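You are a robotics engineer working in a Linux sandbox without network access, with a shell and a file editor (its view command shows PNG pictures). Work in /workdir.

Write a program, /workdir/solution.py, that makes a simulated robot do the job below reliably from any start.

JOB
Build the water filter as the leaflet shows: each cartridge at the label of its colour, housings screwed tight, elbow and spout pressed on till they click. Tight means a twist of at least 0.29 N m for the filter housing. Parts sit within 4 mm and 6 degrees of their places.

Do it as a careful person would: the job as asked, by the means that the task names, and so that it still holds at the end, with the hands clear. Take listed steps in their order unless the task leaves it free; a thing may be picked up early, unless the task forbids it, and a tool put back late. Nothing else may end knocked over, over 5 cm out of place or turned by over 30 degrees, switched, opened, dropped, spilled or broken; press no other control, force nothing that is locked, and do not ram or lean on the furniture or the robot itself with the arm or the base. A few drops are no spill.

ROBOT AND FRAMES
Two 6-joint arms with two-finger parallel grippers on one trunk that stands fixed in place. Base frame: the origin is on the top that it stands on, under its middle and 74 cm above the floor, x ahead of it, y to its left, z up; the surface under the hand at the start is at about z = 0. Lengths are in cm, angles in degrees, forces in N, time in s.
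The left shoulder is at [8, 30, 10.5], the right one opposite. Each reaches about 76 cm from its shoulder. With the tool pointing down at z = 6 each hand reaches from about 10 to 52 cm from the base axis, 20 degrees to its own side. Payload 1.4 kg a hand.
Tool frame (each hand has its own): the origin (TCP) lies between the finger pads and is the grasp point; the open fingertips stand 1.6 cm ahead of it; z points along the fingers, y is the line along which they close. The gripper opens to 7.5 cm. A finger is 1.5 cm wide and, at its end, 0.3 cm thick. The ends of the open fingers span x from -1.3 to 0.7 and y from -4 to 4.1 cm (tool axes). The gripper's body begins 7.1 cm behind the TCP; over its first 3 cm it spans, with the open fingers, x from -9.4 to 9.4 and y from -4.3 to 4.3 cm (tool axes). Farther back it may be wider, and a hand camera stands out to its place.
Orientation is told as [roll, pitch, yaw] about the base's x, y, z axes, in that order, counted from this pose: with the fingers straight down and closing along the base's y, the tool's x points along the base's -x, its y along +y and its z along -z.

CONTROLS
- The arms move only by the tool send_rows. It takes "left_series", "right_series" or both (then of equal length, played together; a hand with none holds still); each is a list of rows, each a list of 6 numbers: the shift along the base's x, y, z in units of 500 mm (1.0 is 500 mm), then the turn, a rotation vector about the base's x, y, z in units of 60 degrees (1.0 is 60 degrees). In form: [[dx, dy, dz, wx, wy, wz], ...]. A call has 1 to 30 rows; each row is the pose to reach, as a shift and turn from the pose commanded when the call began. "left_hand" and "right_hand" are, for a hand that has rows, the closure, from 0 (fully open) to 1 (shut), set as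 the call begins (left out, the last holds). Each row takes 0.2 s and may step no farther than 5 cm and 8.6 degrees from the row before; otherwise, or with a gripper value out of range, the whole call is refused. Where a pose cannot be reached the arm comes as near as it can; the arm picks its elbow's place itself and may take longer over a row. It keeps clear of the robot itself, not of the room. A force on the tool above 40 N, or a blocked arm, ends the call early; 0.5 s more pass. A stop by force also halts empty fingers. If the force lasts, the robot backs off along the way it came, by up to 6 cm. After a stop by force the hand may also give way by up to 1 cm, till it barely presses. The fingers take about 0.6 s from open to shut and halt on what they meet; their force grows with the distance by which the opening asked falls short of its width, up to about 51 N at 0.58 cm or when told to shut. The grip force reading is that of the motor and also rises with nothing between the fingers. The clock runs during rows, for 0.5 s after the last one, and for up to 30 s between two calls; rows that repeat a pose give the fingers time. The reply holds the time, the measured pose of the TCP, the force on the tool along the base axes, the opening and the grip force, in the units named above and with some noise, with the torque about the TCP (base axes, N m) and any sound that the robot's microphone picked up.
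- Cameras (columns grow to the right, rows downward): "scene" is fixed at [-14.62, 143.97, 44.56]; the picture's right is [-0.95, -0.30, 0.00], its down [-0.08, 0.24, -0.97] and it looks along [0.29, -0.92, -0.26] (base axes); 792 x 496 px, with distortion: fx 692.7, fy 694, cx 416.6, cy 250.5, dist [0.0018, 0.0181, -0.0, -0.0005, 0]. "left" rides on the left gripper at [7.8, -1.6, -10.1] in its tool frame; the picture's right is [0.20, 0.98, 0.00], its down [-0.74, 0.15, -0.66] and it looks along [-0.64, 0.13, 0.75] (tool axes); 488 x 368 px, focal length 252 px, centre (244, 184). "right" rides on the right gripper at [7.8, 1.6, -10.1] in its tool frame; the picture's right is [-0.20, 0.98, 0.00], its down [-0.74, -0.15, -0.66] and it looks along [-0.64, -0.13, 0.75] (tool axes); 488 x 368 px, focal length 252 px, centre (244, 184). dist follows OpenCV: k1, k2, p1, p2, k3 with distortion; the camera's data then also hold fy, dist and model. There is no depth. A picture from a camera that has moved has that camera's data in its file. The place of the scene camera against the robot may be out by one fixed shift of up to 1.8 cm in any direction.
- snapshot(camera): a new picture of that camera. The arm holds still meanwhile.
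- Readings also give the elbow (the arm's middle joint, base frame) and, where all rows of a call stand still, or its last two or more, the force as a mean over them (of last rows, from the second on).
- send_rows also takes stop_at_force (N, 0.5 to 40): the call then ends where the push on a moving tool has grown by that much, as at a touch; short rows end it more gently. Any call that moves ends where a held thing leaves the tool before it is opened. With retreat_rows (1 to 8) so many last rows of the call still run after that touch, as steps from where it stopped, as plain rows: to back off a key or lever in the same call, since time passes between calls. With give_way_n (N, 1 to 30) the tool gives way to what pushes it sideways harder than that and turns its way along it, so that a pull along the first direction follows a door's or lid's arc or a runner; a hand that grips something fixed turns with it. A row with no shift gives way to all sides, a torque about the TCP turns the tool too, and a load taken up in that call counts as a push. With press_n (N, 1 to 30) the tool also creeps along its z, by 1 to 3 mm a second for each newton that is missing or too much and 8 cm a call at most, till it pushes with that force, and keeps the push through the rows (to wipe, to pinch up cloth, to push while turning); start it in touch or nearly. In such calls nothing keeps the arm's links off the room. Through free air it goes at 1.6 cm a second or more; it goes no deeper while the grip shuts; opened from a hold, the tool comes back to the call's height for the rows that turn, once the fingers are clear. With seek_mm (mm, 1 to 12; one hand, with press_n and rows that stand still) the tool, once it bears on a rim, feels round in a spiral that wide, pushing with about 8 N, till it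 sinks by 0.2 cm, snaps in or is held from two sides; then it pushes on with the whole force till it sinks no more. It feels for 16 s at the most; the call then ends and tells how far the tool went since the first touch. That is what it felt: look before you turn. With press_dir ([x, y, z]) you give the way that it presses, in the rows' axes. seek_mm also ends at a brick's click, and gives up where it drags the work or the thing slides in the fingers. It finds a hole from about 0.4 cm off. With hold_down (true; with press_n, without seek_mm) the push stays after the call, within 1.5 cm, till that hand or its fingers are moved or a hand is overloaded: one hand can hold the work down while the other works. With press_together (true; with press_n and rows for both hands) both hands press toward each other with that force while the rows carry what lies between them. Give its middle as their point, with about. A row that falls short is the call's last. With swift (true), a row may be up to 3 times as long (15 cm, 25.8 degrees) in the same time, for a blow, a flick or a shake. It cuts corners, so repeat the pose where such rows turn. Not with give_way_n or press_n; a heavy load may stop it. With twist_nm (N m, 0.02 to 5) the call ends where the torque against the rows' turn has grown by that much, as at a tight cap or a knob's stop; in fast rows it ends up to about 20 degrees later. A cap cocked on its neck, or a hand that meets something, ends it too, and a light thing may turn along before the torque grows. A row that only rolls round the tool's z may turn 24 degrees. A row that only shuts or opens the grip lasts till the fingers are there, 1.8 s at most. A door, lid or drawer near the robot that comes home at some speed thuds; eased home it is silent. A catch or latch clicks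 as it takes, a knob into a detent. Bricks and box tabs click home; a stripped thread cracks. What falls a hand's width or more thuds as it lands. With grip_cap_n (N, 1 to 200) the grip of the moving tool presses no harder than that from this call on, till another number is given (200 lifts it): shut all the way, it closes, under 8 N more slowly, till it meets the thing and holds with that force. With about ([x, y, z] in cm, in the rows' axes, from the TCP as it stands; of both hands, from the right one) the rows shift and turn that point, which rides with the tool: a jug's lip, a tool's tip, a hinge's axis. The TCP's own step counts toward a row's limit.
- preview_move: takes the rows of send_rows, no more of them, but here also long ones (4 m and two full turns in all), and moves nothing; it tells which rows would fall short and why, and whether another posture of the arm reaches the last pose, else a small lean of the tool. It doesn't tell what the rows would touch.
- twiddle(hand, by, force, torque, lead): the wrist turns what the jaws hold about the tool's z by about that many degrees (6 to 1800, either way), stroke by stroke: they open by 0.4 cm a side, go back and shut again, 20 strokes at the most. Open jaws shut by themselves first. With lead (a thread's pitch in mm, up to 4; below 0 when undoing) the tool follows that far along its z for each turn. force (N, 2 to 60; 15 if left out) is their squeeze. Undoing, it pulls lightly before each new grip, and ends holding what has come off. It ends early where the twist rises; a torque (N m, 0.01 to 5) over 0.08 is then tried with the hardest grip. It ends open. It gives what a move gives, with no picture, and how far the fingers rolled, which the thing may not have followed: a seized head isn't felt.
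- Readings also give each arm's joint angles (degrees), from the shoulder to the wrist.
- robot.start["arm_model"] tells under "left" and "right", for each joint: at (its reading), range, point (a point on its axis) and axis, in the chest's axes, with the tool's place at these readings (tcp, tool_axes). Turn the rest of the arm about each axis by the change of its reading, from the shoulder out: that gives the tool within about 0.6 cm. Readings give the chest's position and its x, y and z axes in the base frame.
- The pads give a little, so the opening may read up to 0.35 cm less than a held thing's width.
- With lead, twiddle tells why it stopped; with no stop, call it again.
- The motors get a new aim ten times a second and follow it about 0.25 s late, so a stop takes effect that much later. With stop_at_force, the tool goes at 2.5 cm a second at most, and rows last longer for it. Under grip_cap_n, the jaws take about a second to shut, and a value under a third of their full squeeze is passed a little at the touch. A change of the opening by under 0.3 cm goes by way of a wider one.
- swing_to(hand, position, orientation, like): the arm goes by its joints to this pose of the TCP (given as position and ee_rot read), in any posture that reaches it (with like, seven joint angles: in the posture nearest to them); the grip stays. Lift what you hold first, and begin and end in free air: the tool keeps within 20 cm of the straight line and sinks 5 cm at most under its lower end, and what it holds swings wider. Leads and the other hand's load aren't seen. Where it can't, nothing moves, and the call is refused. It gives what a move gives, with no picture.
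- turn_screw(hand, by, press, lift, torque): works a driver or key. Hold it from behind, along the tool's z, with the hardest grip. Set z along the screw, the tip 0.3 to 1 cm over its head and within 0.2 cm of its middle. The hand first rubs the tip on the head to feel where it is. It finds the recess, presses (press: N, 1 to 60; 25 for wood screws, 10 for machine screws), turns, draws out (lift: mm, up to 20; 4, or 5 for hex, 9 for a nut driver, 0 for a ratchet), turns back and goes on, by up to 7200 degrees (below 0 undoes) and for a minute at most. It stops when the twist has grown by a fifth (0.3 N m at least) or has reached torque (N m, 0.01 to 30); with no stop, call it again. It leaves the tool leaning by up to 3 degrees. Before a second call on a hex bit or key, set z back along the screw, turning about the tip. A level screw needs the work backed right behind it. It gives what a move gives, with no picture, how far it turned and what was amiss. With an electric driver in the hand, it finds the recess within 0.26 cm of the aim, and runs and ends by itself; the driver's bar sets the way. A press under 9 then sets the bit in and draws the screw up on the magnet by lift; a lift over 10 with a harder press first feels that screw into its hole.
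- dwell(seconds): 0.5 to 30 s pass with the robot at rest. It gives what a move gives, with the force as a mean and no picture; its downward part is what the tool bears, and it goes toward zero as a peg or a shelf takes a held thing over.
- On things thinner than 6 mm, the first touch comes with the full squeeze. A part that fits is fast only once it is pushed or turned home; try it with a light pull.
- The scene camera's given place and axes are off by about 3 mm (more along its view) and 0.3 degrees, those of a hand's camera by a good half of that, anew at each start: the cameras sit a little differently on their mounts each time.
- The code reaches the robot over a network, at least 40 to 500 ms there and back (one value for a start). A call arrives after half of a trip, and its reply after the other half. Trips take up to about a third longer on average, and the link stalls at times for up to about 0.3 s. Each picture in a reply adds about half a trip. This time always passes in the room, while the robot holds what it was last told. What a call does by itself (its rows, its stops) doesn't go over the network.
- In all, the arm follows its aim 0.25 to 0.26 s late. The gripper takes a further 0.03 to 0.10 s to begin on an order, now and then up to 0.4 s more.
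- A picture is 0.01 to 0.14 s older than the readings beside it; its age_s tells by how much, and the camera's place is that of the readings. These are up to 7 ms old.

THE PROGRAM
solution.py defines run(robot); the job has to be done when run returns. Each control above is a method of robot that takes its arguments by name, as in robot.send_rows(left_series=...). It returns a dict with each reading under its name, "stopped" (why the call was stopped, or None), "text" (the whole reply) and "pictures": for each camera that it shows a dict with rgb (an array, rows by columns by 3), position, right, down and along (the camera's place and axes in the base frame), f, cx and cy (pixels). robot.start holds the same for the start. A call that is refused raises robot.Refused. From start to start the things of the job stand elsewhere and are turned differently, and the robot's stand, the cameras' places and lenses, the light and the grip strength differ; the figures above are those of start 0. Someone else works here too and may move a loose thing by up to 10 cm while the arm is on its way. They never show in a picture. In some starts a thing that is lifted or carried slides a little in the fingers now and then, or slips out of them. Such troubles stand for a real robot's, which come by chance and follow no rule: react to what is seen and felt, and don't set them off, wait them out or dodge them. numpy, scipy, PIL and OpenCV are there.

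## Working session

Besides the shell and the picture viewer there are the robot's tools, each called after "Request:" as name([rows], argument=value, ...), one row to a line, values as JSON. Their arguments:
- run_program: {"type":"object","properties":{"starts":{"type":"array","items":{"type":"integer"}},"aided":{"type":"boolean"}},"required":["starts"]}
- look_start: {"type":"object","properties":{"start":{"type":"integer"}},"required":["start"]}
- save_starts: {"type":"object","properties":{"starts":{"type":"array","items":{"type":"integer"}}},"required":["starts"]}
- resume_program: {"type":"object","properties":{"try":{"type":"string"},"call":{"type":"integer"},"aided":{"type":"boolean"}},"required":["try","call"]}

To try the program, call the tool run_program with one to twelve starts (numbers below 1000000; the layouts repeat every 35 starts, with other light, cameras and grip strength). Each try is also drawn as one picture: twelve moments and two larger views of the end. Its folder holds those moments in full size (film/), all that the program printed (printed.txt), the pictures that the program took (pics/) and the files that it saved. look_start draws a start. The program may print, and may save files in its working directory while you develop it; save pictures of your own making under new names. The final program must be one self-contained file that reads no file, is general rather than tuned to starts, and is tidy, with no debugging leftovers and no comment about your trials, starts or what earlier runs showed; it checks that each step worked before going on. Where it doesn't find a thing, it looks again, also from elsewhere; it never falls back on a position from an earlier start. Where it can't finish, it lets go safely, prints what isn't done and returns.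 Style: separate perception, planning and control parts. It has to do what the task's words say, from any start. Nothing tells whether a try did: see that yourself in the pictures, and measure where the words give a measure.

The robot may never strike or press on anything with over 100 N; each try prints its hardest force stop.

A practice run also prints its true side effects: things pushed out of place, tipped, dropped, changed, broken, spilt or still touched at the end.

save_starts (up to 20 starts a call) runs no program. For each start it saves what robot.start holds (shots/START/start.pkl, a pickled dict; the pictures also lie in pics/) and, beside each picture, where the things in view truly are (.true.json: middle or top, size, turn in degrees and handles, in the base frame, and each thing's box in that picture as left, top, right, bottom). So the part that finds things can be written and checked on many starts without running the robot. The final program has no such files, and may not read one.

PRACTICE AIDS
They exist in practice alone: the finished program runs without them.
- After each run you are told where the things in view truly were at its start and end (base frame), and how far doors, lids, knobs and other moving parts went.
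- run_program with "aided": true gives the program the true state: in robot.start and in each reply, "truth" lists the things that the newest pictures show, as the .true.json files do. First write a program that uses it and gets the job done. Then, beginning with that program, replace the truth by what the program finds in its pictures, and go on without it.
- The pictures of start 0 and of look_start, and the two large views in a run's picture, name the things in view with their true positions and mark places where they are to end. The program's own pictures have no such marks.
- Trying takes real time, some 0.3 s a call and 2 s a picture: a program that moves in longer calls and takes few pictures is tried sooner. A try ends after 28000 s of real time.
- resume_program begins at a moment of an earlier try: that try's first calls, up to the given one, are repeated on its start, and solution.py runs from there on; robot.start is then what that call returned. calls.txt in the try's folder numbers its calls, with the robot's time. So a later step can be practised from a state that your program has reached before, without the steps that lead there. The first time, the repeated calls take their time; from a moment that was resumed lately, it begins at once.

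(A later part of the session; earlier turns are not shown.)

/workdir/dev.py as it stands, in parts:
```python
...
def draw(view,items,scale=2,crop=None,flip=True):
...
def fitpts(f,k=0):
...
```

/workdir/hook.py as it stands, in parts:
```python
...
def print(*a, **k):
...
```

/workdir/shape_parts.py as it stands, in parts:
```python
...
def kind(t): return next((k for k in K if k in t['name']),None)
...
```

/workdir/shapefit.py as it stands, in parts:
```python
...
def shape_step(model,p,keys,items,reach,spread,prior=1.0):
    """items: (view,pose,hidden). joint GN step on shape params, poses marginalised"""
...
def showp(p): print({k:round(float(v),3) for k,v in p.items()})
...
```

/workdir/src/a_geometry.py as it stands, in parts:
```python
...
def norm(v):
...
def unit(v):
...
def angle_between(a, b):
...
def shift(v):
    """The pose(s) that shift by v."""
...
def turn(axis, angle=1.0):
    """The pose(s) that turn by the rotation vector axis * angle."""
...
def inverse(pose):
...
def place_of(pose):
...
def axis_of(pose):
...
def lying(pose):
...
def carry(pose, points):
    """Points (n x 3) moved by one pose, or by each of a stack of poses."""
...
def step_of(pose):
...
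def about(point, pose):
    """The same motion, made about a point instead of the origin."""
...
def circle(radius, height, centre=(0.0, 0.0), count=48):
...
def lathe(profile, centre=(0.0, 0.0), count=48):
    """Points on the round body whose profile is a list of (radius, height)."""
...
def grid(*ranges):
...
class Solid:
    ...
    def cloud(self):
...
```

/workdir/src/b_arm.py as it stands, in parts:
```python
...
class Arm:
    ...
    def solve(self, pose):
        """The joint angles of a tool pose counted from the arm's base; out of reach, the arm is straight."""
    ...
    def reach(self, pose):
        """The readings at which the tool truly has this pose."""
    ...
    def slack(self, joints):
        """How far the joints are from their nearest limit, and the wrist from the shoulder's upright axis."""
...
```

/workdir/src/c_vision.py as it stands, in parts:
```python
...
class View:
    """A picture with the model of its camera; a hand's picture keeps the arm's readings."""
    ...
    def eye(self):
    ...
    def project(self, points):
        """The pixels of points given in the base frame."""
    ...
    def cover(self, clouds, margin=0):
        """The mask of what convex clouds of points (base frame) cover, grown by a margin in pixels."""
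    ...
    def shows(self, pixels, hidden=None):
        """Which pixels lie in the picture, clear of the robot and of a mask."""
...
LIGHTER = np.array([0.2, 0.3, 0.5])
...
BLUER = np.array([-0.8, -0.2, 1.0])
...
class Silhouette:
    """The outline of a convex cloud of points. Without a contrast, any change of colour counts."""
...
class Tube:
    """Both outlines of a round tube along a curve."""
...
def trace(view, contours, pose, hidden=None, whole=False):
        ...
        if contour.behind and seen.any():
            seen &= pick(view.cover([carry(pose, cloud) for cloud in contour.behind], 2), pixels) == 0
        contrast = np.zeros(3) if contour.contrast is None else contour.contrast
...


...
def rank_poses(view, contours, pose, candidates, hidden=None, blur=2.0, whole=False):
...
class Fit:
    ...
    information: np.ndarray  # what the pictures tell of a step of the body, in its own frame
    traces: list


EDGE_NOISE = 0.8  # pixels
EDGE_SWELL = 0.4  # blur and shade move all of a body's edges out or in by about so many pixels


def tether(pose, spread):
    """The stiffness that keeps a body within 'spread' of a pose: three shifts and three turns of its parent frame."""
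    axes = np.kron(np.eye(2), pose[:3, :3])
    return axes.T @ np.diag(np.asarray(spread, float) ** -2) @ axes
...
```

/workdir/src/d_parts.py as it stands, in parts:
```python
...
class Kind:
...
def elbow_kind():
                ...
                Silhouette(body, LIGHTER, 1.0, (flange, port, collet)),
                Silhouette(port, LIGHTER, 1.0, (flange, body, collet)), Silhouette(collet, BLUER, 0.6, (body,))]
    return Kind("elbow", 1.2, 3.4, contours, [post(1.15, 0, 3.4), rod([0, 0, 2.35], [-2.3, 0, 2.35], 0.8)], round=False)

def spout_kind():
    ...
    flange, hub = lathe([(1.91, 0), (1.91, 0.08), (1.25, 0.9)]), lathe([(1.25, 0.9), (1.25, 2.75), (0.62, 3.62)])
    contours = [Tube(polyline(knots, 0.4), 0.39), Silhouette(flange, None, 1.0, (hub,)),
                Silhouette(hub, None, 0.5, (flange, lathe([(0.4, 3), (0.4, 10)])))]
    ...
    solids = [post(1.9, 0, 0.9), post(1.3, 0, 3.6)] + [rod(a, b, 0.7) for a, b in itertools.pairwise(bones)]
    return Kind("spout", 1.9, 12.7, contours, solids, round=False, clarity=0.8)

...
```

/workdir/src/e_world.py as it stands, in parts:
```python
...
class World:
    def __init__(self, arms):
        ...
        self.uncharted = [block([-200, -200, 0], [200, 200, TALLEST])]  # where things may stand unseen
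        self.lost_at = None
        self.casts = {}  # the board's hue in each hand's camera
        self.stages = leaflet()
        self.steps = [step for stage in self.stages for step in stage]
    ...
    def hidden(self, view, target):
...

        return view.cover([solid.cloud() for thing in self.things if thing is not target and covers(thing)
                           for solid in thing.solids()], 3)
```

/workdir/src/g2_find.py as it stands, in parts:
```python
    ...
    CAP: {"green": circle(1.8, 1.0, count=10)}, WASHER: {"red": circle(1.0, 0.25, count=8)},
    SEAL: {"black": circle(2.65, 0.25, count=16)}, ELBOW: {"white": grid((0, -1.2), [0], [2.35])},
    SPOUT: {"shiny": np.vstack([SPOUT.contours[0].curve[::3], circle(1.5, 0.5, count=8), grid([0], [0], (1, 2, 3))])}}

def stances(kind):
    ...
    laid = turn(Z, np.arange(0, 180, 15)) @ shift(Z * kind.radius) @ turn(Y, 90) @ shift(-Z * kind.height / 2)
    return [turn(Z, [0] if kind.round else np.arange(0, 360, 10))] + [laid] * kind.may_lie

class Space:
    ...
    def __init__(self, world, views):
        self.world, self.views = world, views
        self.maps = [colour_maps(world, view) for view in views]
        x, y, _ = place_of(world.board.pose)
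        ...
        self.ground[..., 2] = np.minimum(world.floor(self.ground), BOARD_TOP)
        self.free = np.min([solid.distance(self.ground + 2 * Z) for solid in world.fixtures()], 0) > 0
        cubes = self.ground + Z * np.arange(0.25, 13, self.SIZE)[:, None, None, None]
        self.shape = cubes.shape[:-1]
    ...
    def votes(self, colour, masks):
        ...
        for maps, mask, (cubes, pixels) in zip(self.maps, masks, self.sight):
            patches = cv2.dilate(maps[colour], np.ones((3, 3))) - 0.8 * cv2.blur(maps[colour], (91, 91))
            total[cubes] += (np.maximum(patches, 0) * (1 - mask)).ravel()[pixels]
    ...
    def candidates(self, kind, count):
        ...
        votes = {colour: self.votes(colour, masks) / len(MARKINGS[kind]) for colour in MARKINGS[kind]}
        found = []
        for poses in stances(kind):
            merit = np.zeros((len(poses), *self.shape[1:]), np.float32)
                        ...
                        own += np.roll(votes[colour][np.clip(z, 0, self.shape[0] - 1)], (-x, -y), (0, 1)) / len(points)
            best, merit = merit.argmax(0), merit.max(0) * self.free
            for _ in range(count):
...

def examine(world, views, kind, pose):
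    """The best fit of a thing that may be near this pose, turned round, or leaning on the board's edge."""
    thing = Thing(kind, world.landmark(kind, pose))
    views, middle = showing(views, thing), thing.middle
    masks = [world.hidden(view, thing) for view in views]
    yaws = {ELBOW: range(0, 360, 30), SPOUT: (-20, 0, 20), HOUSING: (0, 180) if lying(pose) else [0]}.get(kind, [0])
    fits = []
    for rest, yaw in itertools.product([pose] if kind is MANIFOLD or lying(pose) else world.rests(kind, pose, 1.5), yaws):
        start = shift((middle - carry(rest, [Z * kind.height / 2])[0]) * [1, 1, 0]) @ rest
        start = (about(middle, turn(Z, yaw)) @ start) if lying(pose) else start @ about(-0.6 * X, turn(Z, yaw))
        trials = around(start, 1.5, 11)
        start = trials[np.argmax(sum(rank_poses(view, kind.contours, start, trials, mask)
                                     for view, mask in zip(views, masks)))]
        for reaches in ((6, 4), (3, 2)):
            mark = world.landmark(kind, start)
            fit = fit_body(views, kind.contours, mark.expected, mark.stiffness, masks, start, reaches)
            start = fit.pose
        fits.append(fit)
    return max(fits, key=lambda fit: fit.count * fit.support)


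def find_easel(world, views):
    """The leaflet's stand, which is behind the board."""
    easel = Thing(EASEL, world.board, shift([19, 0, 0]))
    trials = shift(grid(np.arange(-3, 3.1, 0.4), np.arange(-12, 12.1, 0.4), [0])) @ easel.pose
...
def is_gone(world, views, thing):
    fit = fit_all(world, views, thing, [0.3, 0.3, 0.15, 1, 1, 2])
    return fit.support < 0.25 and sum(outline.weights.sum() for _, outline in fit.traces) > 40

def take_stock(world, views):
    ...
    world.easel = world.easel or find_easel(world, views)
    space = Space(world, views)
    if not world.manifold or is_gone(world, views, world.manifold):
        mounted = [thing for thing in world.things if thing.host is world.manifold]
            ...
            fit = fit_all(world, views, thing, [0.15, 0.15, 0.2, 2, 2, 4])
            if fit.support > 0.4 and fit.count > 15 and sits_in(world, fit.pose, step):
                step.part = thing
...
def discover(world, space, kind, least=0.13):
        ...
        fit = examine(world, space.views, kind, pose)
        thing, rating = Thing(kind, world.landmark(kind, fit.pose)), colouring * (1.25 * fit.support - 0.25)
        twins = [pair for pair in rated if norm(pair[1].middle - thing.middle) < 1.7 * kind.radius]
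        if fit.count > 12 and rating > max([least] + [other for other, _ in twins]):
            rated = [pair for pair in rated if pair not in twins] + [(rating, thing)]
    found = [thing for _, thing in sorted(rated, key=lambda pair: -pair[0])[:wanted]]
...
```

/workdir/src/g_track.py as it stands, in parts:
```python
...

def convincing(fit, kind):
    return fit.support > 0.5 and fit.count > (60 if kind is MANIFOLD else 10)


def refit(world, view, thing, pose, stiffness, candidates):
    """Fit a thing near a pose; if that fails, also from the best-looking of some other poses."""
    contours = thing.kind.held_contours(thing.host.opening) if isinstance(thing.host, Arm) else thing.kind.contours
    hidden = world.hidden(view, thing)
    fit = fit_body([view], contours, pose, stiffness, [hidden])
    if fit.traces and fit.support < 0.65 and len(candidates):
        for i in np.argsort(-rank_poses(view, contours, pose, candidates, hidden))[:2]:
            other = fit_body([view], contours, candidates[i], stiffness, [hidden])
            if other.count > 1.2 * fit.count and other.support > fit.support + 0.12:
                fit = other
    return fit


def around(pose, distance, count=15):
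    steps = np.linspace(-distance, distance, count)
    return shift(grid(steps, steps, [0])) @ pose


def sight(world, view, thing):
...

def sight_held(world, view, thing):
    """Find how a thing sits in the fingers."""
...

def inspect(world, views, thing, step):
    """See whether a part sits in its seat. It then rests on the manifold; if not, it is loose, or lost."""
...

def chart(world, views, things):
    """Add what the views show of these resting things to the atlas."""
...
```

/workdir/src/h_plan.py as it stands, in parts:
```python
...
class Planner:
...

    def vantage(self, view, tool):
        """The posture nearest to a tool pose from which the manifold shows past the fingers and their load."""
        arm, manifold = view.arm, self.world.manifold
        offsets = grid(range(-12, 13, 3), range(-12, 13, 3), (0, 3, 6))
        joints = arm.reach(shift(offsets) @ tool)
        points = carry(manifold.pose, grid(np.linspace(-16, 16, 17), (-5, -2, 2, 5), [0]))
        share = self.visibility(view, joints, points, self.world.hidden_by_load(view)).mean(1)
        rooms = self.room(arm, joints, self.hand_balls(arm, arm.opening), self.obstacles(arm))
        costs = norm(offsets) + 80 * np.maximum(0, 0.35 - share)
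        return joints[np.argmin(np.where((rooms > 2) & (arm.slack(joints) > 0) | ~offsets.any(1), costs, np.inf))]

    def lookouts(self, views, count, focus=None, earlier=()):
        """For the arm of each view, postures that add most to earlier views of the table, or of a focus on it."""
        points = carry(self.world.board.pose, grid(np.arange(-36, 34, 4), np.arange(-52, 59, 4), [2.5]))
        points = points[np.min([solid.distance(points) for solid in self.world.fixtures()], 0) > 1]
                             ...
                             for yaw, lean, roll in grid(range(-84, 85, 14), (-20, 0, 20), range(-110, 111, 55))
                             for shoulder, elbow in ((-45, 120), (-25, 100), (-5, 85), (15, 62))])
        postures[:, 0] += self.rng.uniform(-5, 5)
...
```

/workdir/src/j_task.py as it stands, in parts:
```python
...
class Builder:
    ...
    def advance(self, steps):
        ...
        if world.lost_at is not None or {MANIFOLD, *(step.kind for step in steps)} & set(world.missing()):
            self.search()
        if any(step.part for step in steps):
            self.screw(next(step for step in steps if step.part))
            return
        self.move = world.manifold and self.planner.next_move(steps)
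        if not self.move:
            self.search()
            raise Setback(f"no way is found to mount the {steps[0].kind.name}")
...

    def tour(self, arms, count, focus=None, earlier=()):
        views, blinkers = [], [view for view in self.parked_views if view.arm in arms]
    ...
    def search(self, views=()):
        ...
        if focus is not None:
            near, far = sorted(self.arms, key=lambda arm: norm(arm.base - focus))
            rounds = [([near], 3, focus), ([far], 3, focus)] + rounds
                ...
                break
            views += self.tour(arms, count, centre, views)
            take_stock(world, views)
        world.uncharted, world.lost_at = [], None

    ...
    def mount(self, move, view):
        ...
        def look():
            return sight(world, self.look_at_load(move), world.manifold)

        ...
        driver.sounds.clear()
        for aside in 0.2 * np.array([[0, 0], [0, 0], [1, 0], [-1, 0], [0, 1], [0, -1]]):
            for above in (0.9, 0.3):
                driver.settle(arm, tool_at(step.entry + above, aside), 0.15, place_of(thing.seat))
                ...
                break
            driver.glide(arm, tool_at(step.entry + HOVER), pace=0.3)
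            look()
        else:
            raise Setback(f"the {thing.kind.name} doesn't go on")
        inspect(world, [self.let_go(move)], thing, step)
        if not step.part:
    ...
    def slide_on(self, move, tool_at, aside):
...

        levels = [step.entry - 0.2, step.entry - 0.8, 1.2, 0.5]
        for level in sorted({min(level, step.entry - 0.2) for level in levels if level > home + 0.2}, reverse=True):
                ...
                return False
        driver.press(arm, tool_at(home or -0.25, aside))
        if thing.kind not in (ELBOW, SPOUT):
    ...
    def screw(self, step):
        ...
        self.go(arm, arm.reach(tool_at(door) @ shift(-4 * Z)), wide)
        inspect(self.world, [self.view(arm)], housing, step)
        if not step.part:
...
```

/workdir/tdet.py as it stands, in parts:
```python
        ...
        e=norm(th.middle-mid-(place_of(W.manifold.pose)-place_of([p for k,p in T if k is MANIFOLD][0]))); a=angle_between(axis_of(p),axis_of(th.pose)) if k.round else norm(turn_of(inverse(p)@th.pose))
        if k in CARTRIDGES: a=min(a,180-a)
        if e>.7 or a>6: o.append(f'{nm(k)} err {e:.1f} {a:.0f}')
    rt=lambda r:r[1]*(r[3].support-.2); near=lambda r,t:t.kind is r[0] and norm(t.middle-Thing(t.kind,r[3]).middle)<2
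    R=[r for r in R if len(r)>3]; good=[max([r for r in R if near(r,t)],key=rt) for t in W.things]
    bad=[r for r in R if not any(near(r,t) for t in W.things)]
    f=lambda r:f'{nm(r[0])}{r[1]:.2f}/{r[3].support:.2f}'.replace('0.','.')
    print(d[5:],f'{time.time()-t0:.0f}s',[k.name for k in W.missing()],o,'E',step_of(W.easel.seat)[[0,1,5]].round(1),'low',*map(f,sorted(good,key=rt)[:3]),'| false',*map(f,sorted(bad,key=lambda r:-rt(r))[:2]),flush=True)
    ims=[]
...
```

View /workdir/v/a.png

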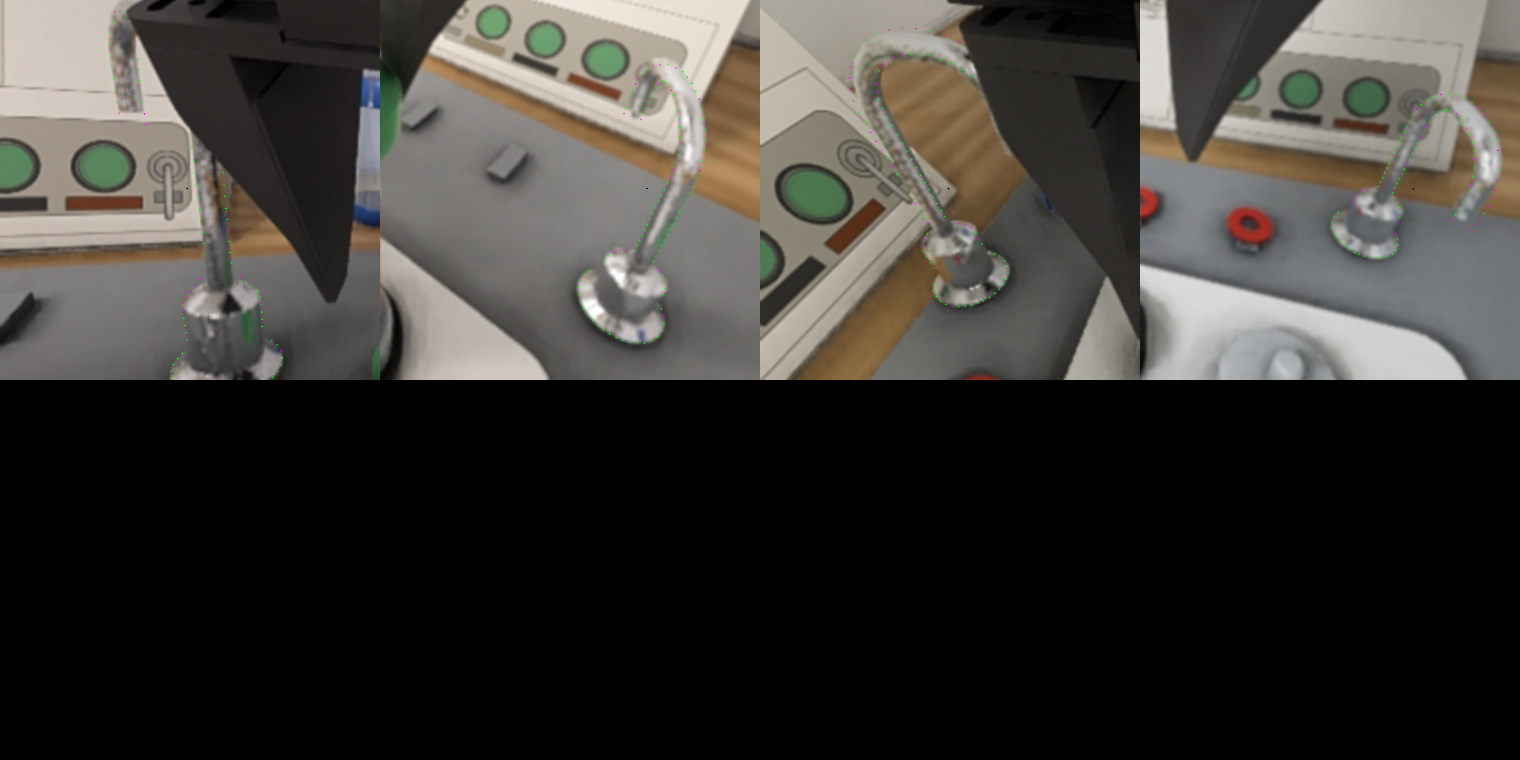

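```bash
cd /workdir && python - <<'E'
from sub import *
# --- vision
sub('src/c_vision.py','''    traces: list


EDGE_NOISE''','''    traces: list

    @property
    def witnesses(self):
        """The number of views that bear the fit out, each by itself."""
        hits = [outline.strengths * (np.abs(outline.gaps(view, self.pose)) < 1.5) for view, outline in self.traces]
        return sum(hit.sum() > 10 and hit.mean() > 0.35 for hit in hits)


EDGE_NOISE''')
sub('src/d_parts.py','Silhouette(flange, None, 1.0, (hub,))','Silhouette(flange, LIGHTER, 1.0, (hub,))','round=False, clarity=0.8)','round=False, clarity=0.9)')
cut('src/g_track.py','def convincing','def around','''def convincing(fit, kind):
    return fit.support > 0.5 * kind.clarity and fit.count > (60 if kind is MANIFOLD else 10)


def refit(world, view, thing, pose, stiffness, candidates):
    """Fit a thing near a pose; if that fits badly, also from the best-looking of some other poses."""
    def better(new, old):
        return new if new.count > 1.1 * old.count and new.support > old.support + 0.06 else old

    contours = thing.kind.held_contours(thing.host.opening) if isinstance(thing.host, Arm) else thing.kind.contours
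    hidden = world.hidden(view, thing)
    fit = fit_body([view], contours, pose, stiffness, [hidden])
    fit = better(fit_body([view], contours, pose, stiffness, [hidden], reaches=(14, 10, 7, 4, 3, 2)), fit)
    if fit.traces and fit.support < 0.7 * thing.kind.clarity and len(candidates):
        for i in np.argsort(-rank_poses(view, contours, pose, candidates, hidden))[:3]:
            other = fit_body([view], contours, candidates[i], stiffness, [hidden])
            if other.support > fit.support + 0.12:
                fit = better(other, fit)
    return fit


''')
sub('src/g_track.py','def sight_held(','''def sight_assembly(world, view):
    """Look for the manifold or, where it doesn't show, for the parts that stand on it. Tells whether it was seen."""
    manifold = world.manifold
    if sight(world, view, manifold):
        return True
    weight, pull = np.eye(3) / 0.2 ** 2, np.zeros(3)
    for thing in world.things:
        if thing.host is manifold and thing.middle[2] > manifold.middle[2] + 2:
            fit = refit(world, view, thing, thing.pose, leash(thing.kind, thing.pose, [0.3, 0.3, 0.2, 1, 1, 1]), [])
            if convincing(fit, thing.kind):
                axes = fit.pose[:3, :3]
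                own = inverse(axes @ inverse(fit.information[:3, :3] + np.eye(3)) @ axes.T + np.eye(3) * 0.06 ** 2)
                weight, pull = weight + own, pull + own @ place_of(fit.pose - thing.pose)
    manifold.rest_on(manifold.host, shift(np.linalg.solve(weight, pull)) @ manifold.pose)
    return pull.any()


def sight_held(''')
cut('src/g_track.py','def inspect','def chart','''def inspect(world, view, thing, step):
    """See whether a part sits in its seat. It then rests on the manifold; if not, it is loose, or lost."""
    step.part = None
    if thing.host is not world.manifold:
        thing.host, thing.seat = world.manifold, step.seat.copy()
    sight_assembly(world, view)
    expected, stiffness = thing.pose, leash(thing.kind, thing.pose, [0.15, 0.15, 0.2, 2, 2, 4])
    fit = refit(world, view, thing, expected, stiffness, [])
    if fit.support < 0.75 * thing.kind.clarity:
        hidden = [world.hidden(view, thing)]
        for pose in expected @ ways_to_catch(step):
            other = fit_body([view], thing.kind.contours, pose, stiffness / 4, hidden)
            if other.support > max(fit.support + 0.1, 0.7 * thing.kind.clarity) and other.count > fit.count:
                fit = other
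    if not convincing(fit, thing.kind):
        world.lose(thing)
    elif sits_in(world, fit.pose, step):
        step.part = thing
    else:
        thing.rest_on(world.landmark(thing.kind, fit.pose), fit.pose)


''')
sub('src/g_track.py','def inspect(','''def ways_to_catch(step):
    """The poses, counted from its seat, in which a part may hang on what it should slide over: level, or cocked."""
    round_about = turn(Z, np.arange(0, 360, 45))
    cocked = shift(Z * (step.entry - step.kind.radius * 0.27)) @ turn(Y, 18)
    return np.vstack([[shift(Z * step.entry)], round_about @ cocked @ inverse(round_about)])


def inspect(''')
# the boss hides the far side of a seated seal
sub('src/e_world.py','''        return view.cover([solid.cloud() for thing in self.things if thing is not target and covers(thing)
                           for solid in thing.solids()], 3)''','''        mask = view.cover([solid.cloud() for thing in self.things if thing is not target and covers(thing)
                           for solid in thing.solids()], 3)
        if target.kind is SEAL and target.host is self.manifold:
            mask |= view.cover([carry(target.pose, circle(2.38, BOSS_TOP))])
        return mask''','''        self.lost_at = None
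''','''        self.lost_at = None
        self.glimpsed_at = None  # where a missing thing has shown in one view only
''')
sub('src/g_track.py','hidden = [world.hidden(view, thing)]\n        for pose','hidden = [world.hidden(view, thing) * (thing.kind is not SEAL)]\n        for pose')
# --- finding
sub('src/g2_find.py','''    SPOUT: {"shiny": np.vstack([SPOUT.contours[0].curve[::3], circle(1.5, 0.5, count=8), grid([0], [0], (1, 2, 3))])}}''',
'''    SPOUT: {"shiny": lathe([(1.6, 0.4), (0.9, 3.1)], count=8)}}''',
'[turn(Z, [0] if kind.round else np.arange(0, 360, 10))]','[turn(Z, np.arange(0, 360, 10) if kind is ELBOW else [0])]',
'''self.maps = [colour_maps(world, view) for view in views]''','''self.maps = [{name: np.uint8(255 * image) for name, image in colour_maps(world, view).items()} for view in views]''',
'''            patches = cv2.dilate(maps[colour], np.ones((3, 3))) - 0.8 * cv2.blur(maps[colour], (91, 91))''',
'''            image = np.float32(maps[colour]) / 255
            patches = cv2.dilate(image, np.ones((3, 3))) - 0.8 * cv2.blur(image, (91, 91))''',
'for solid in world.fixtures()], 0) > 0\n','for solid in world.fixtures()], 0) > 0.5\n')
cut('src/g2_find.py','def examine','def find_easel','''def examine(world, views, kind, pose):
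    """The best fit of a thing that may be near this pose, turned round, or leaning on the board's edge."""
    thing = Thing(kind, world.landmark(kind, pose))
    views, middle = showing(views, thing), thing.middle
    masks = [world.hidden(view, thing) for view in views]
    yaws = {ELBOW: range(0, 360, 30), SPOUT: range(0, 360, 15), HOUSING: (0, 180) if lying(pose) else [0]}.get(kind, [0])
    starts, fits = [], []
    for rest, yaw in itertools.product([pose] if kind is MANIFOLD or lying(pose) else world.rests(kind, pose, 1.5), yaws):
        start = rest if kind is SPOUT else shift((middle - carry(rest, [Z * kind.height / 2])[0]) * [1, 1, 0]) @ rest
        start = about(middle, turn(Z, yaw)) @ start if lying(pose) else start @ turn(Z, yaw)
        trials = around(start, 1.5, 11)
        merit = sum((rank_poses(view, kind.contours, start, trials, mask) for view, mask in zip(views, masks)),
                    np.zeros(len(trials)))
        starts.append((merit.max(), trials[merit.argmax()]))
    for _, start in sorted(starts, key=lambda pair: -pair[0])[:12 if kind is ELBOW else 6]:
        for reaches in ((6, 4), (3, 2)):
            mark = world.landmark(kind, start)
            fit = fit_body(views, kind.contours, mark.expected, mark.stiffness, masks, start, reaches)
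            start = fit.pose
        fits.append(fit)
    return max(fits, key=lambda fit: fit.count * fit.support)


''')
sub('src/g2_find.py','fit.support < 0.25 and','fit.support < 0.25 * thing.kind.clarity and',
'if fit.support > 0.4 and fit.count > 15','if fit.support > 0.55 * step.kind.clarity and fit.count > 15',
'''        thing, rating = Thing(kind, world.landmark(kind, fit.pose)), colouring * (1.25 * fit.support - 0.25)
''','''        thing = Thing(kind, world.landmark(kind, fit.pose))
        rating = colouring * (1.25 * fit.support / kind.clarity - 0.25)
''','''        if fit.count > 12 and rating > max([least] + [other for other, _ in twins]):
''','''        if fit.witnesses < 2:
            if fit.witnesses and rating > least and world.glimpsed_at is None:
                world.glimpsed_at = thing.middle
        elif rating > max([least] + [other for other, _ in twins]):
''','''    space = Space(world, views)
    if not world.manifold''','''    world.glimpsed_at = None
    space = Space(world, views)
    if not world.manifold''')
# --- planning
cut('src/h_plan.py','    def vantage','    def lookouts','''    def vantage(self, view, tool):
        """The posture nearest to a tool pose from which the manifold shows past the fingers and their load."""
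        arm, manifold = view.arm, self.world.manifold
        changes = grid(range(-15, 16, 3), range(-15, 16, 3), (-8, -4, 0, 3, 6), (0, 15, 30))
        joints = arm.reach(shift(changes[:, :3]) @ tool @ turn(Y, changes[:, 3]))
        able = (arm.slack(joints) > 0) | ~changes.any(1)
        changes, joints = changes[able], joints[able]
        points = carry(manifold.pose, grid(np.linspace(-16, 16, 17), (-5, -2, 2, 5), [0]))
        share = self.visibility(view, joints, points, self.world.hidden_by_load(view)).mean(1)
        hand, solids = self.hand_balls(arm, arm.opening), self.obstacles(arm)
        return next(joints[i] for i in np.argsort(norm(changes * [1, 1, 1, 0.4]) + 80 * np.maximum(0, 0.35 - share))
                    if not changes[i].any() or self.room(arm, joints[[i]], hand, solids)[0] > 2)

''')
sub('src/h_plan.py','((-45, 120), (-25, 100), (-5, 85), (15, 62))','((-42, 120), (-25, 100), (-5, 85), (15, 62), (27, 50))')
# --- task
sub('src/j_task.py','''            self.search()
        if any(step.part for step in steps):
            self.screw(next(step for step in steps if step.part))
            return
''','''            self.search()
            if steps != world.open_steps():
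                return
        if any(step.part for step in steps):
            self.screw(next(step for step in steps if step.part))
            return
''','inspect(world, [self.let_go(move)], thing, step)','inspect(world, self.let_go(move), thing, step)','inspect(self.world, [self.view(arm)], housing, step)','inspect(self.world, self.view(arm), housing, step)',
'return sight(world, self.look_at_load(move), world.manifold)','return sight_assembly(world, self.look_at_load(move))',
'''            views += self.tour(arms, count, centre, views)
            take_stock(world, views)
''','''            if world.glimpsed_at is not None:
                views += self.tour([self.nearest_arms(world.glimpsed_at)[0]], 2, world.glimpsed_at)
                take_stock(world, views)
            if not views or world.missing():
                views += self.tour(arms, count, centre, views)
                take_stock(world, views)
''','near, far = sorted(self.arms, key=lambda arm: norm(arm.base - focus))','near, far = self.nearest_arms(focus)',
'world.uncharted, world.lost_at = [], None','world.uncharted, world.lost_at, world.glimpsed_at = [], None, None',
'''    def tour(''','''    def nearest_arms(self, point):
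        return sorted(self.arms, key=lambda arm: norm(arm.base - point))

    def tour(''',
'''        for aside in 0.2 * np.array([[0, 0], [0, 0], [1, 0], [-1, 0], [0, 1], [0, -1]]):
''','''        aside = (0, 0)
        for guess in 0.2 * np.array([[0, 0], [1, 0], [-1, 0], [0, 1], [0, -1], [0, 0]]):
''','''            driver.glide(arm, tool_at(step.entry + HOVER), pace=0.3)
''','''            lean = axis_of(inverse(world.manifold.pose) @ thing.pose)[:2]
            aside = -0.1 * unit(lean) if norm(lean) > 0.06 else guess
            driver.glide(arm, shift(Z * place_of(tool_at(step.entry + 1.2) - arm.pose)) @ arm.pose, pace=0.3)
''')
cut('src/j_task.py','        levels = [step.entry','        driver.press(arm, tool_at(home or','''        def tipped():
            self.look_at_load(move)
            return angle_between(axis_of(thing.pose), axis_of(self.world.manifold.pose)) > 6

        levels = [step.entry - 0.2, step.entry - 0.6, 1.2, 0.5]
        for level in sorted({min(level, step.entry - 0.2) for level in levels if level > home + 0.2}, reverse=True):
            if height() > level + 0.25:
                driver.press(arm, tool_at(level, aside))
                if thing.kind in (SEAL, WASHER) and level < step.entry - 0.3 and tipped():
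                    return False
            if height() > level + 0.45:
                return False
''')
sub('tdet.py',"if k in CARTRIDGES: a=","if k in CARTRIDGES or k in (SEAL,WASHER): a=","rt=lambda r:r[1]*(r[3].support-.2)","rt=lambda r:r[1]*(r[3].support/r[0].clarity-.2)","{r[3].support:.2f}'","{r[3].support/r[0].clarity:.2f}/{r[3].witnesses}'","'E',step_of(W.easel.seat)[[0,1,5]].round(1),","")
E
./par tdet.py
```

```text
011_start0 8s [] [] low ho.32/.70/3 ho.27/.82/5 Cc.57/.64/5 | false el.75/.31/0 Cc.42/.20/0
011_start13 13s [] ['sp err 1.0 8'] low sp.48/.67/2 ho.39/.80/3 ma.56/.65/7 | false sp.57/.40/2 el.62/.38/1
011_start16 8s [] ['sp err 0.1 152'] low ho.31/1.00/3 ho.41/.88/4 ho.41/.93/3 | false el.74/.44/3 ho.32/.19/0
011_start21 11s [] [] low ho.28/.78/5 ho.46/.71/4 el.75/.53/4 | false el.74/.44/4 el.69/.43/3
011_start28 9s [] [] low ho.31/.76/4 ho.43/.80/4 ho.46/.79/3 | false el.57/.39/3 el.63/.34/2
011_start32 10s [] [] low ho.42/.71/4 ho.38/.80/4 ho.36/.95/4 | false el.59/.42/3 el.68/.33/1
012_start12 8s [] [] low ho.37/.86/4 ho.50/.76/5 ma.56/.77/7 | false sp.57/.49/6 sp.59/.43/5
012_start6 16s [] [] low Cc.59/.60/5 ho.44/.74/7 sp.57/.64/4 | false el.54/.58/0 sp.55/.50/4
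010_start8 9s [] [] low ho.31/.67/5 ho.40/.78/5 el.69/.58/4 | false el.65/.28/1 el.55/.24/0
010_start19 9s [] [] low ca.62/.59/4 ho.38/.84/5 sp.67/.58/3 | false sp.58/.40/1 el.69/.35/2
011_start10 7s [] [] low ma.42/.74/3 ho.43/.77/4 ho.47/.74/4 | false el.78/.30/0 el.52/.23/0
011_start15 9s [] [] low ho.36/.88/4 Cc.53/.67/4 ho.31/1.01/5 | false el.71/.42/3 Co.66/.30/1
011_start2 10s [] [] low ho.24/.70/5 ho.32/.59/5 ho.39/.65/5 | false Cc.60/.27/1 Cc.50/.25/0
011_start26 11s ['elbow'] ['ca err 0.3 10'] low ho.46/.60/5 ho.41/.69/4 ma.41/.74/4 | false el.66/.92/0 el.66/.90/0
011_start30 13s ['cap'] ['ca err 38.4 0'] low ho.45/.71/5 ca.73/.59/3 Cc.52/.75/2 | false ca.59/.88/1 el.76/.42/3
011_start4 9s [] [] low ho.38/.76/5 Cc.53/.66/4 se.49/.71/3 | false el.71/.38/4 ho.31/.51/3
012_start3 10s [] [] low ma.50/.72/8 ho.50/.83/7 Cc.56/.78/5 | false el.75/.27/0
012_start9 8s [] [] low Cc.55/.64/4 sp.58/.72/4 ho.47/.84/7 | false el.63/.55/3 sp.56/.39/5
010_start12 8s [] [] low ma.51/.69/6 ho.36/.92/4 sp.68/.59/6 | false sp.56/.49/4 sp.51/.40/1
```

```bash
cd /workdir && cat > q.py <<'E'
from sv import *
rows=[]
for d,k in (('011_start16',SPOUT),('012_start6',SPOUT),('012_start12',SPOUT),('012_start9',ELBOW),('011_start21',ELBOW)):
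    W,V,T=survey('runs/'+d); take_stock(W,V); W.things=[t for t in W.things if t.kind not in (k,SPOUT)]; S=Space(W,V); ims=[]
    for c,p in S.candidates(k,3):
        f=examine(W,V,k,p); t=Thing(k,W.landmark(k,f.pose)); VV=sorted(showing(V,t),key=lambda v:-v.shows(v.project(np.vstack([s.cloud() for s in t.solids()]))).mean()/norm(v.eye-t.middle))
        F=[fit_body([v],k.contours,f.pose,leash(k,f.pose,[.15,.15,.1,.3,.3,1]),[W.hidden(v,t)],reaches=(3,2)) for v in VV]
        print(d,k.name,f'{c:.2f} {f.support:.2f} {f.count:.0f}',place_of(f.pose-W.board.pose).round(),[f'{x.support:.2f}/{x.count:.0f}' for x in F])
        for v,x in (list(zip(VV,F))*2)[:2]: ims.append(cv2.resize(draw(v,[(t.middle[None],(0,0,0))]+fitpts(x),2 if k is SPOUT else 4,62 if k is SPOUT else 31),(248,248)))
    rows.append(np.hstack((ims+[ims[0]*0]*6)[:6]))
cv2.imwrite('v/a.png',np.vstack(rows)[...,::-1])
E
python q.py | sed "s/'//g"
```

```text
011_start16 spout 0.65 0.75 225 [ 12. -14.   1.] [0.78/80, 0.79/83, 0.87/44, 0.89/20]
011_start16 spout 0.52 0.31 120 [ 9. 23.  2.] [0.37/38, 0.23/22, 0.31/32, 0.38/33]
011_start16 spout 0.48 0.36 79 [-0. 23.  1.] [0.37/38, 0.38/38, 0.39/7]
012_start6 spout 0.60 0.65 274 [ 14. -15.   1.] [0.70/56, 0.74/77, 0.79/83, 0.65/50, 0.66/34]
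012_start6 spout 0.58 0.31 161 [-9. 24.  1.] [0.37/38, 0.29/29, 0.47/49, 0.26/27, 0.08/4, 0.39/41, 0.19/4]
012_start6 spout 0.55 0.33 186 [ 9. 23.  1.] [0.40/41, 0.34/33, 0.36/39, 0.24/25, 0.42/44, 0.38/18, 0.33/14]
012_start12 spout 0.69 0.65 315 [ 11. -15.   1.] [0.67/67, 0.80/83, 0.79/59, 0.65/67, 0.68/72]
012_start12 spout 0.56 0.34 150 [-10.  23.   1.] [0.26/27, 0.40/41, 0.32/33, 0.45/39, 0.42/10]
012_start12 spout 0.52 0.45 249 [-1. 24.  1.] [0.58/63, 0.46/50, 0.46/47, 0.45/47, 0.48/37, 0.52/28]
012_start9 elbow 0.69 0.81 82 [15. 12.  1.] [0.96/33, 0.80/15, 0.79/18, 0.96/28]
012_start9 elbow 0.63 0.60 35 [ 14. -11.   1.] [0.78/12, 0.61/13, 0.55/10, 0.63/3]
012_start9 elbow 0.48 0.00 0 [-40. -47.   0.] []
011_start21 elbow 0.76 0.43 38 [ 11. -15.   1.] [0.57/14, 0.36/6, 0.51/15, 0.46/9]
011_start21 elbow 0.75 0.54 61 [ 9. 12.  1.] [0.51/15, 0.94/30, 0.35/7, 0.66/14]
011_start21 elbow 0.60 0.60 64 [ 9. 12.  1.] [0.49/14, 0.94/30, 0.36/7, 0.66/14]
```

View /workdir/v/a.png

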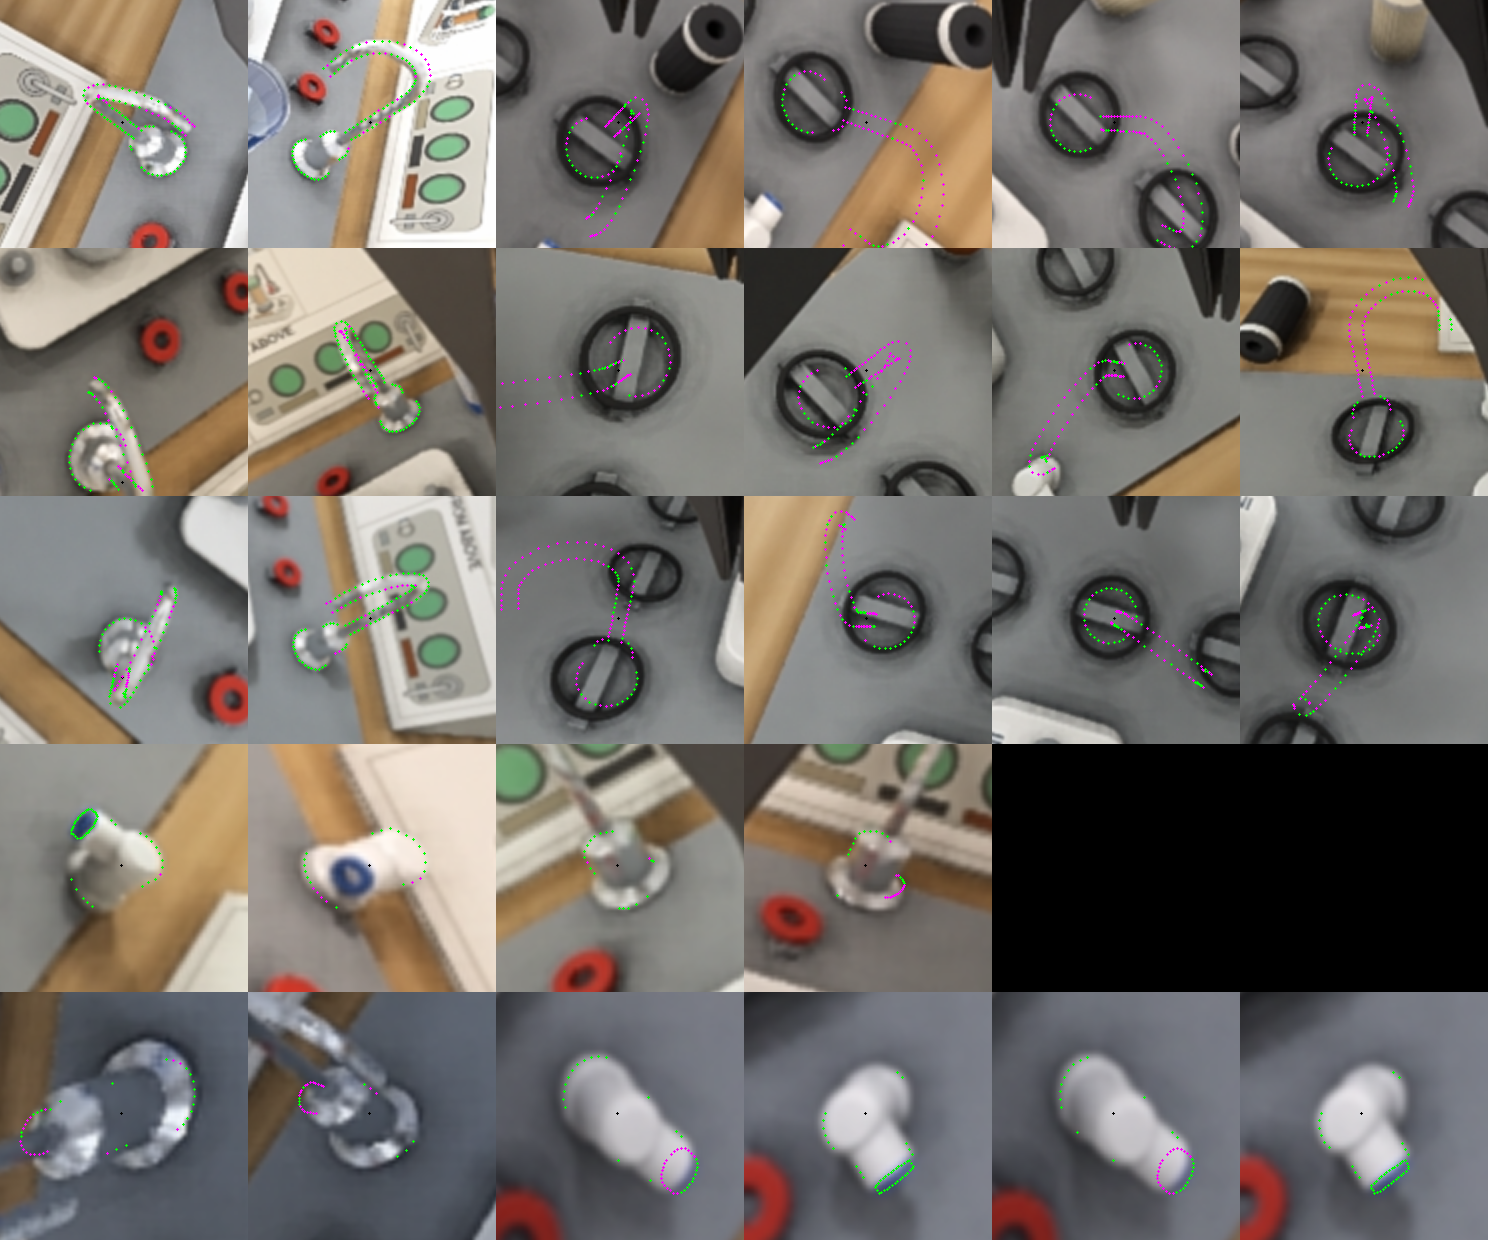

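```bash
cd /workdir && python - <<'E'
from sub import *
sub('src/g2_find.py','''    SEAL: {"black": circle(2.65, 0.25, count=16)}, ELBOW: {"white": grid((0, -1.2), [0], [2.35])},
    SPOUT: {"shiny": lathe([(1.6, 0.4), (0.9, 3.1)], count=8)}}''','''    SEAL: {"black": circle(2.65, 0.25, count=16)}, SPOUT: {"shiny": lathe([(1.6, 0.4), (0.9, 3.1)], count=8)},
    ELBOW: {"white": grid((0, -1.2), [0], [2.35])}}''','[:12 if kind is ELBOW else 6]','[:12]',
'''        found = []
        for poses in stances''','''        taken = [norm((self.ground - thing.middle)[..., :2]) < thing.kind.radius for thing in self.world.loose()]
        free, found = self.free & ~np.any(taken, 0), []
        for poses in stances''','merit.max(0) * self.free','merit.max(0) * free')
sub('src/d_parts.py','Silhouette(collet, BLUER, 0.6, (body,))','Silhouette(collet, BLUER, 0.25, (body,))')
sub('src/c_vision.py','for cloud in contour.behind], 2), pixels)','for cloud in contour.behind], 1), pixels)')
E
cat > q.py <<'E'
from sv import *
from shapefit import shape_step,showp,showres
from scipy.interpolate import CubicSpline
items=[]
for d in ('011_start16','012_start6','012_start12','012_start3','011_start0','011_start21','011_start32','011_start15','010_start8'):
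    W,V,T=survey('runs/'+d); take_stock(W,V); t=W.loose(SPOUT)[0]
    for v in showing(V,t):
        if norm(v.eye-t.middle)<38: items.append([v,t.pose,W.hidden(v,t)])
for dct,p in pickle.load(open('spoutviews.pkl','rb')):
    v=View.__new__(View); v.__dict__.update(dct); items.append([v,p,None])
P0=[i[1] for i in items]
ang=np.radians(np.arange(0,181,30))
def knots(p):
    return np.vstack([[0,0,4.2],[0,0,6],[0,p['a'],7.8]]+[[0,-2.8+p[f'r{i}']*np.cos(a),9.45+p[f'r{i}']*np.sin(a)] for i,a in enumerate(ang)]+[[0,p['b'],8.3]])
def model(p):
    k=knots(p); return [Tube(CubicSpline(np.arange(len(k)),k)(np.linspace(0,len(k)-1,40)),p['r'])]+SPOUT.contours[1:]
p=dict(a=0,b=-5.6,r=.39,**{f'r{i}':2.8 for i in range(7)})
for reach in (4,4,3,3,2,2):
    S=[]
    for it,p0 in zip(items,P0):
        f=fit_body([it[0]],model(p),p0,leash(SPOUT,p0,[.2,.2,.12,.3,.3,2]),[it[2]],it[1],(reach,2)); it[1]=f.pose; S.append(f.support)
    p,res=shape_step(model,p,list(p),[i for i,s in zip(items,S) if s>.5],reach,[.2,.2,.12,.3,.3,2]); print(len(S),np.mean(S).round(3),end=' '); showp(p)
print(knots(p)[:,1:].round(2).tolist(),np.mean([step_of(inverse(a)@b[1]) for a,b in zip(P0,items)],0))
E
python q.py
```

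```text
20 0.751 {'a': 0.002, 'b': -5.668, 'r': 0.372, 'r0': 2.802, 'r1': 2.79, 'r2': 2.792, 'r3': 2.777, 'r4': 2.853, 'r5': 2.901, 'r6': 2.804}
20 0.763 {'a': -0.002, 'b': -5.743, 'r': 0.361, 'r0': 2.785, 'r1': 2.765, 'r2': 2.771, 'r3': 2.749, 'r4': 2.89, 'r5': 3.005, 'r6': 2.821}
20 0.766 {'a': -0.002, 'b': -5.765, 'r': 0.359, 'r0': 2.777, 'r1': 2.756, 'r2': 2.768, 'r3': 2.727, 'r4': 2.908, 'r5': 3.022, 'r6': 2.806}
20 0.769 {'a': -0.001, 'b': -5.798, 'r': 0.357, 'r0': 2.773, 'r1': 2.75, 'r2': 2.764, 'r3': 2.717, 'r4': 2.926, 'r5': 3.038, 'r6': 2.799}
20 0.767 {'a': -0.003, 'b': -5.801, 'r': 0.358, 'r0': 2.783, 'r1': 2.746, 'r2': 2.761, 'r3': 2.701, 'r4': 2.934, 'r5': 3.044, 'r6': 2.811}
20 0.77 {'a': -0.002, 'b': -5.803, 'r': 0.359, 'r0': 2.792, 'r1': 2.742, 'r2': 2.757, 'r3': 2.689, 'r4': 2.939, 'r5': 3.049, 'r6': 2.818}
[[0.0, 4.2], [0.0, 6.0], [-0.0, 7.8], [-0.01, 9.45], [-0.43, 10.82], [-1.42, 11.84], [-2.8, 12.14], [-4.27, 12.0], [-5.44, 10.97], [-5.62, 9.45], [-5.8, 8.3]] [ 0.01 -0.01  0.01 -0.03 -0.03 -0.39]
```

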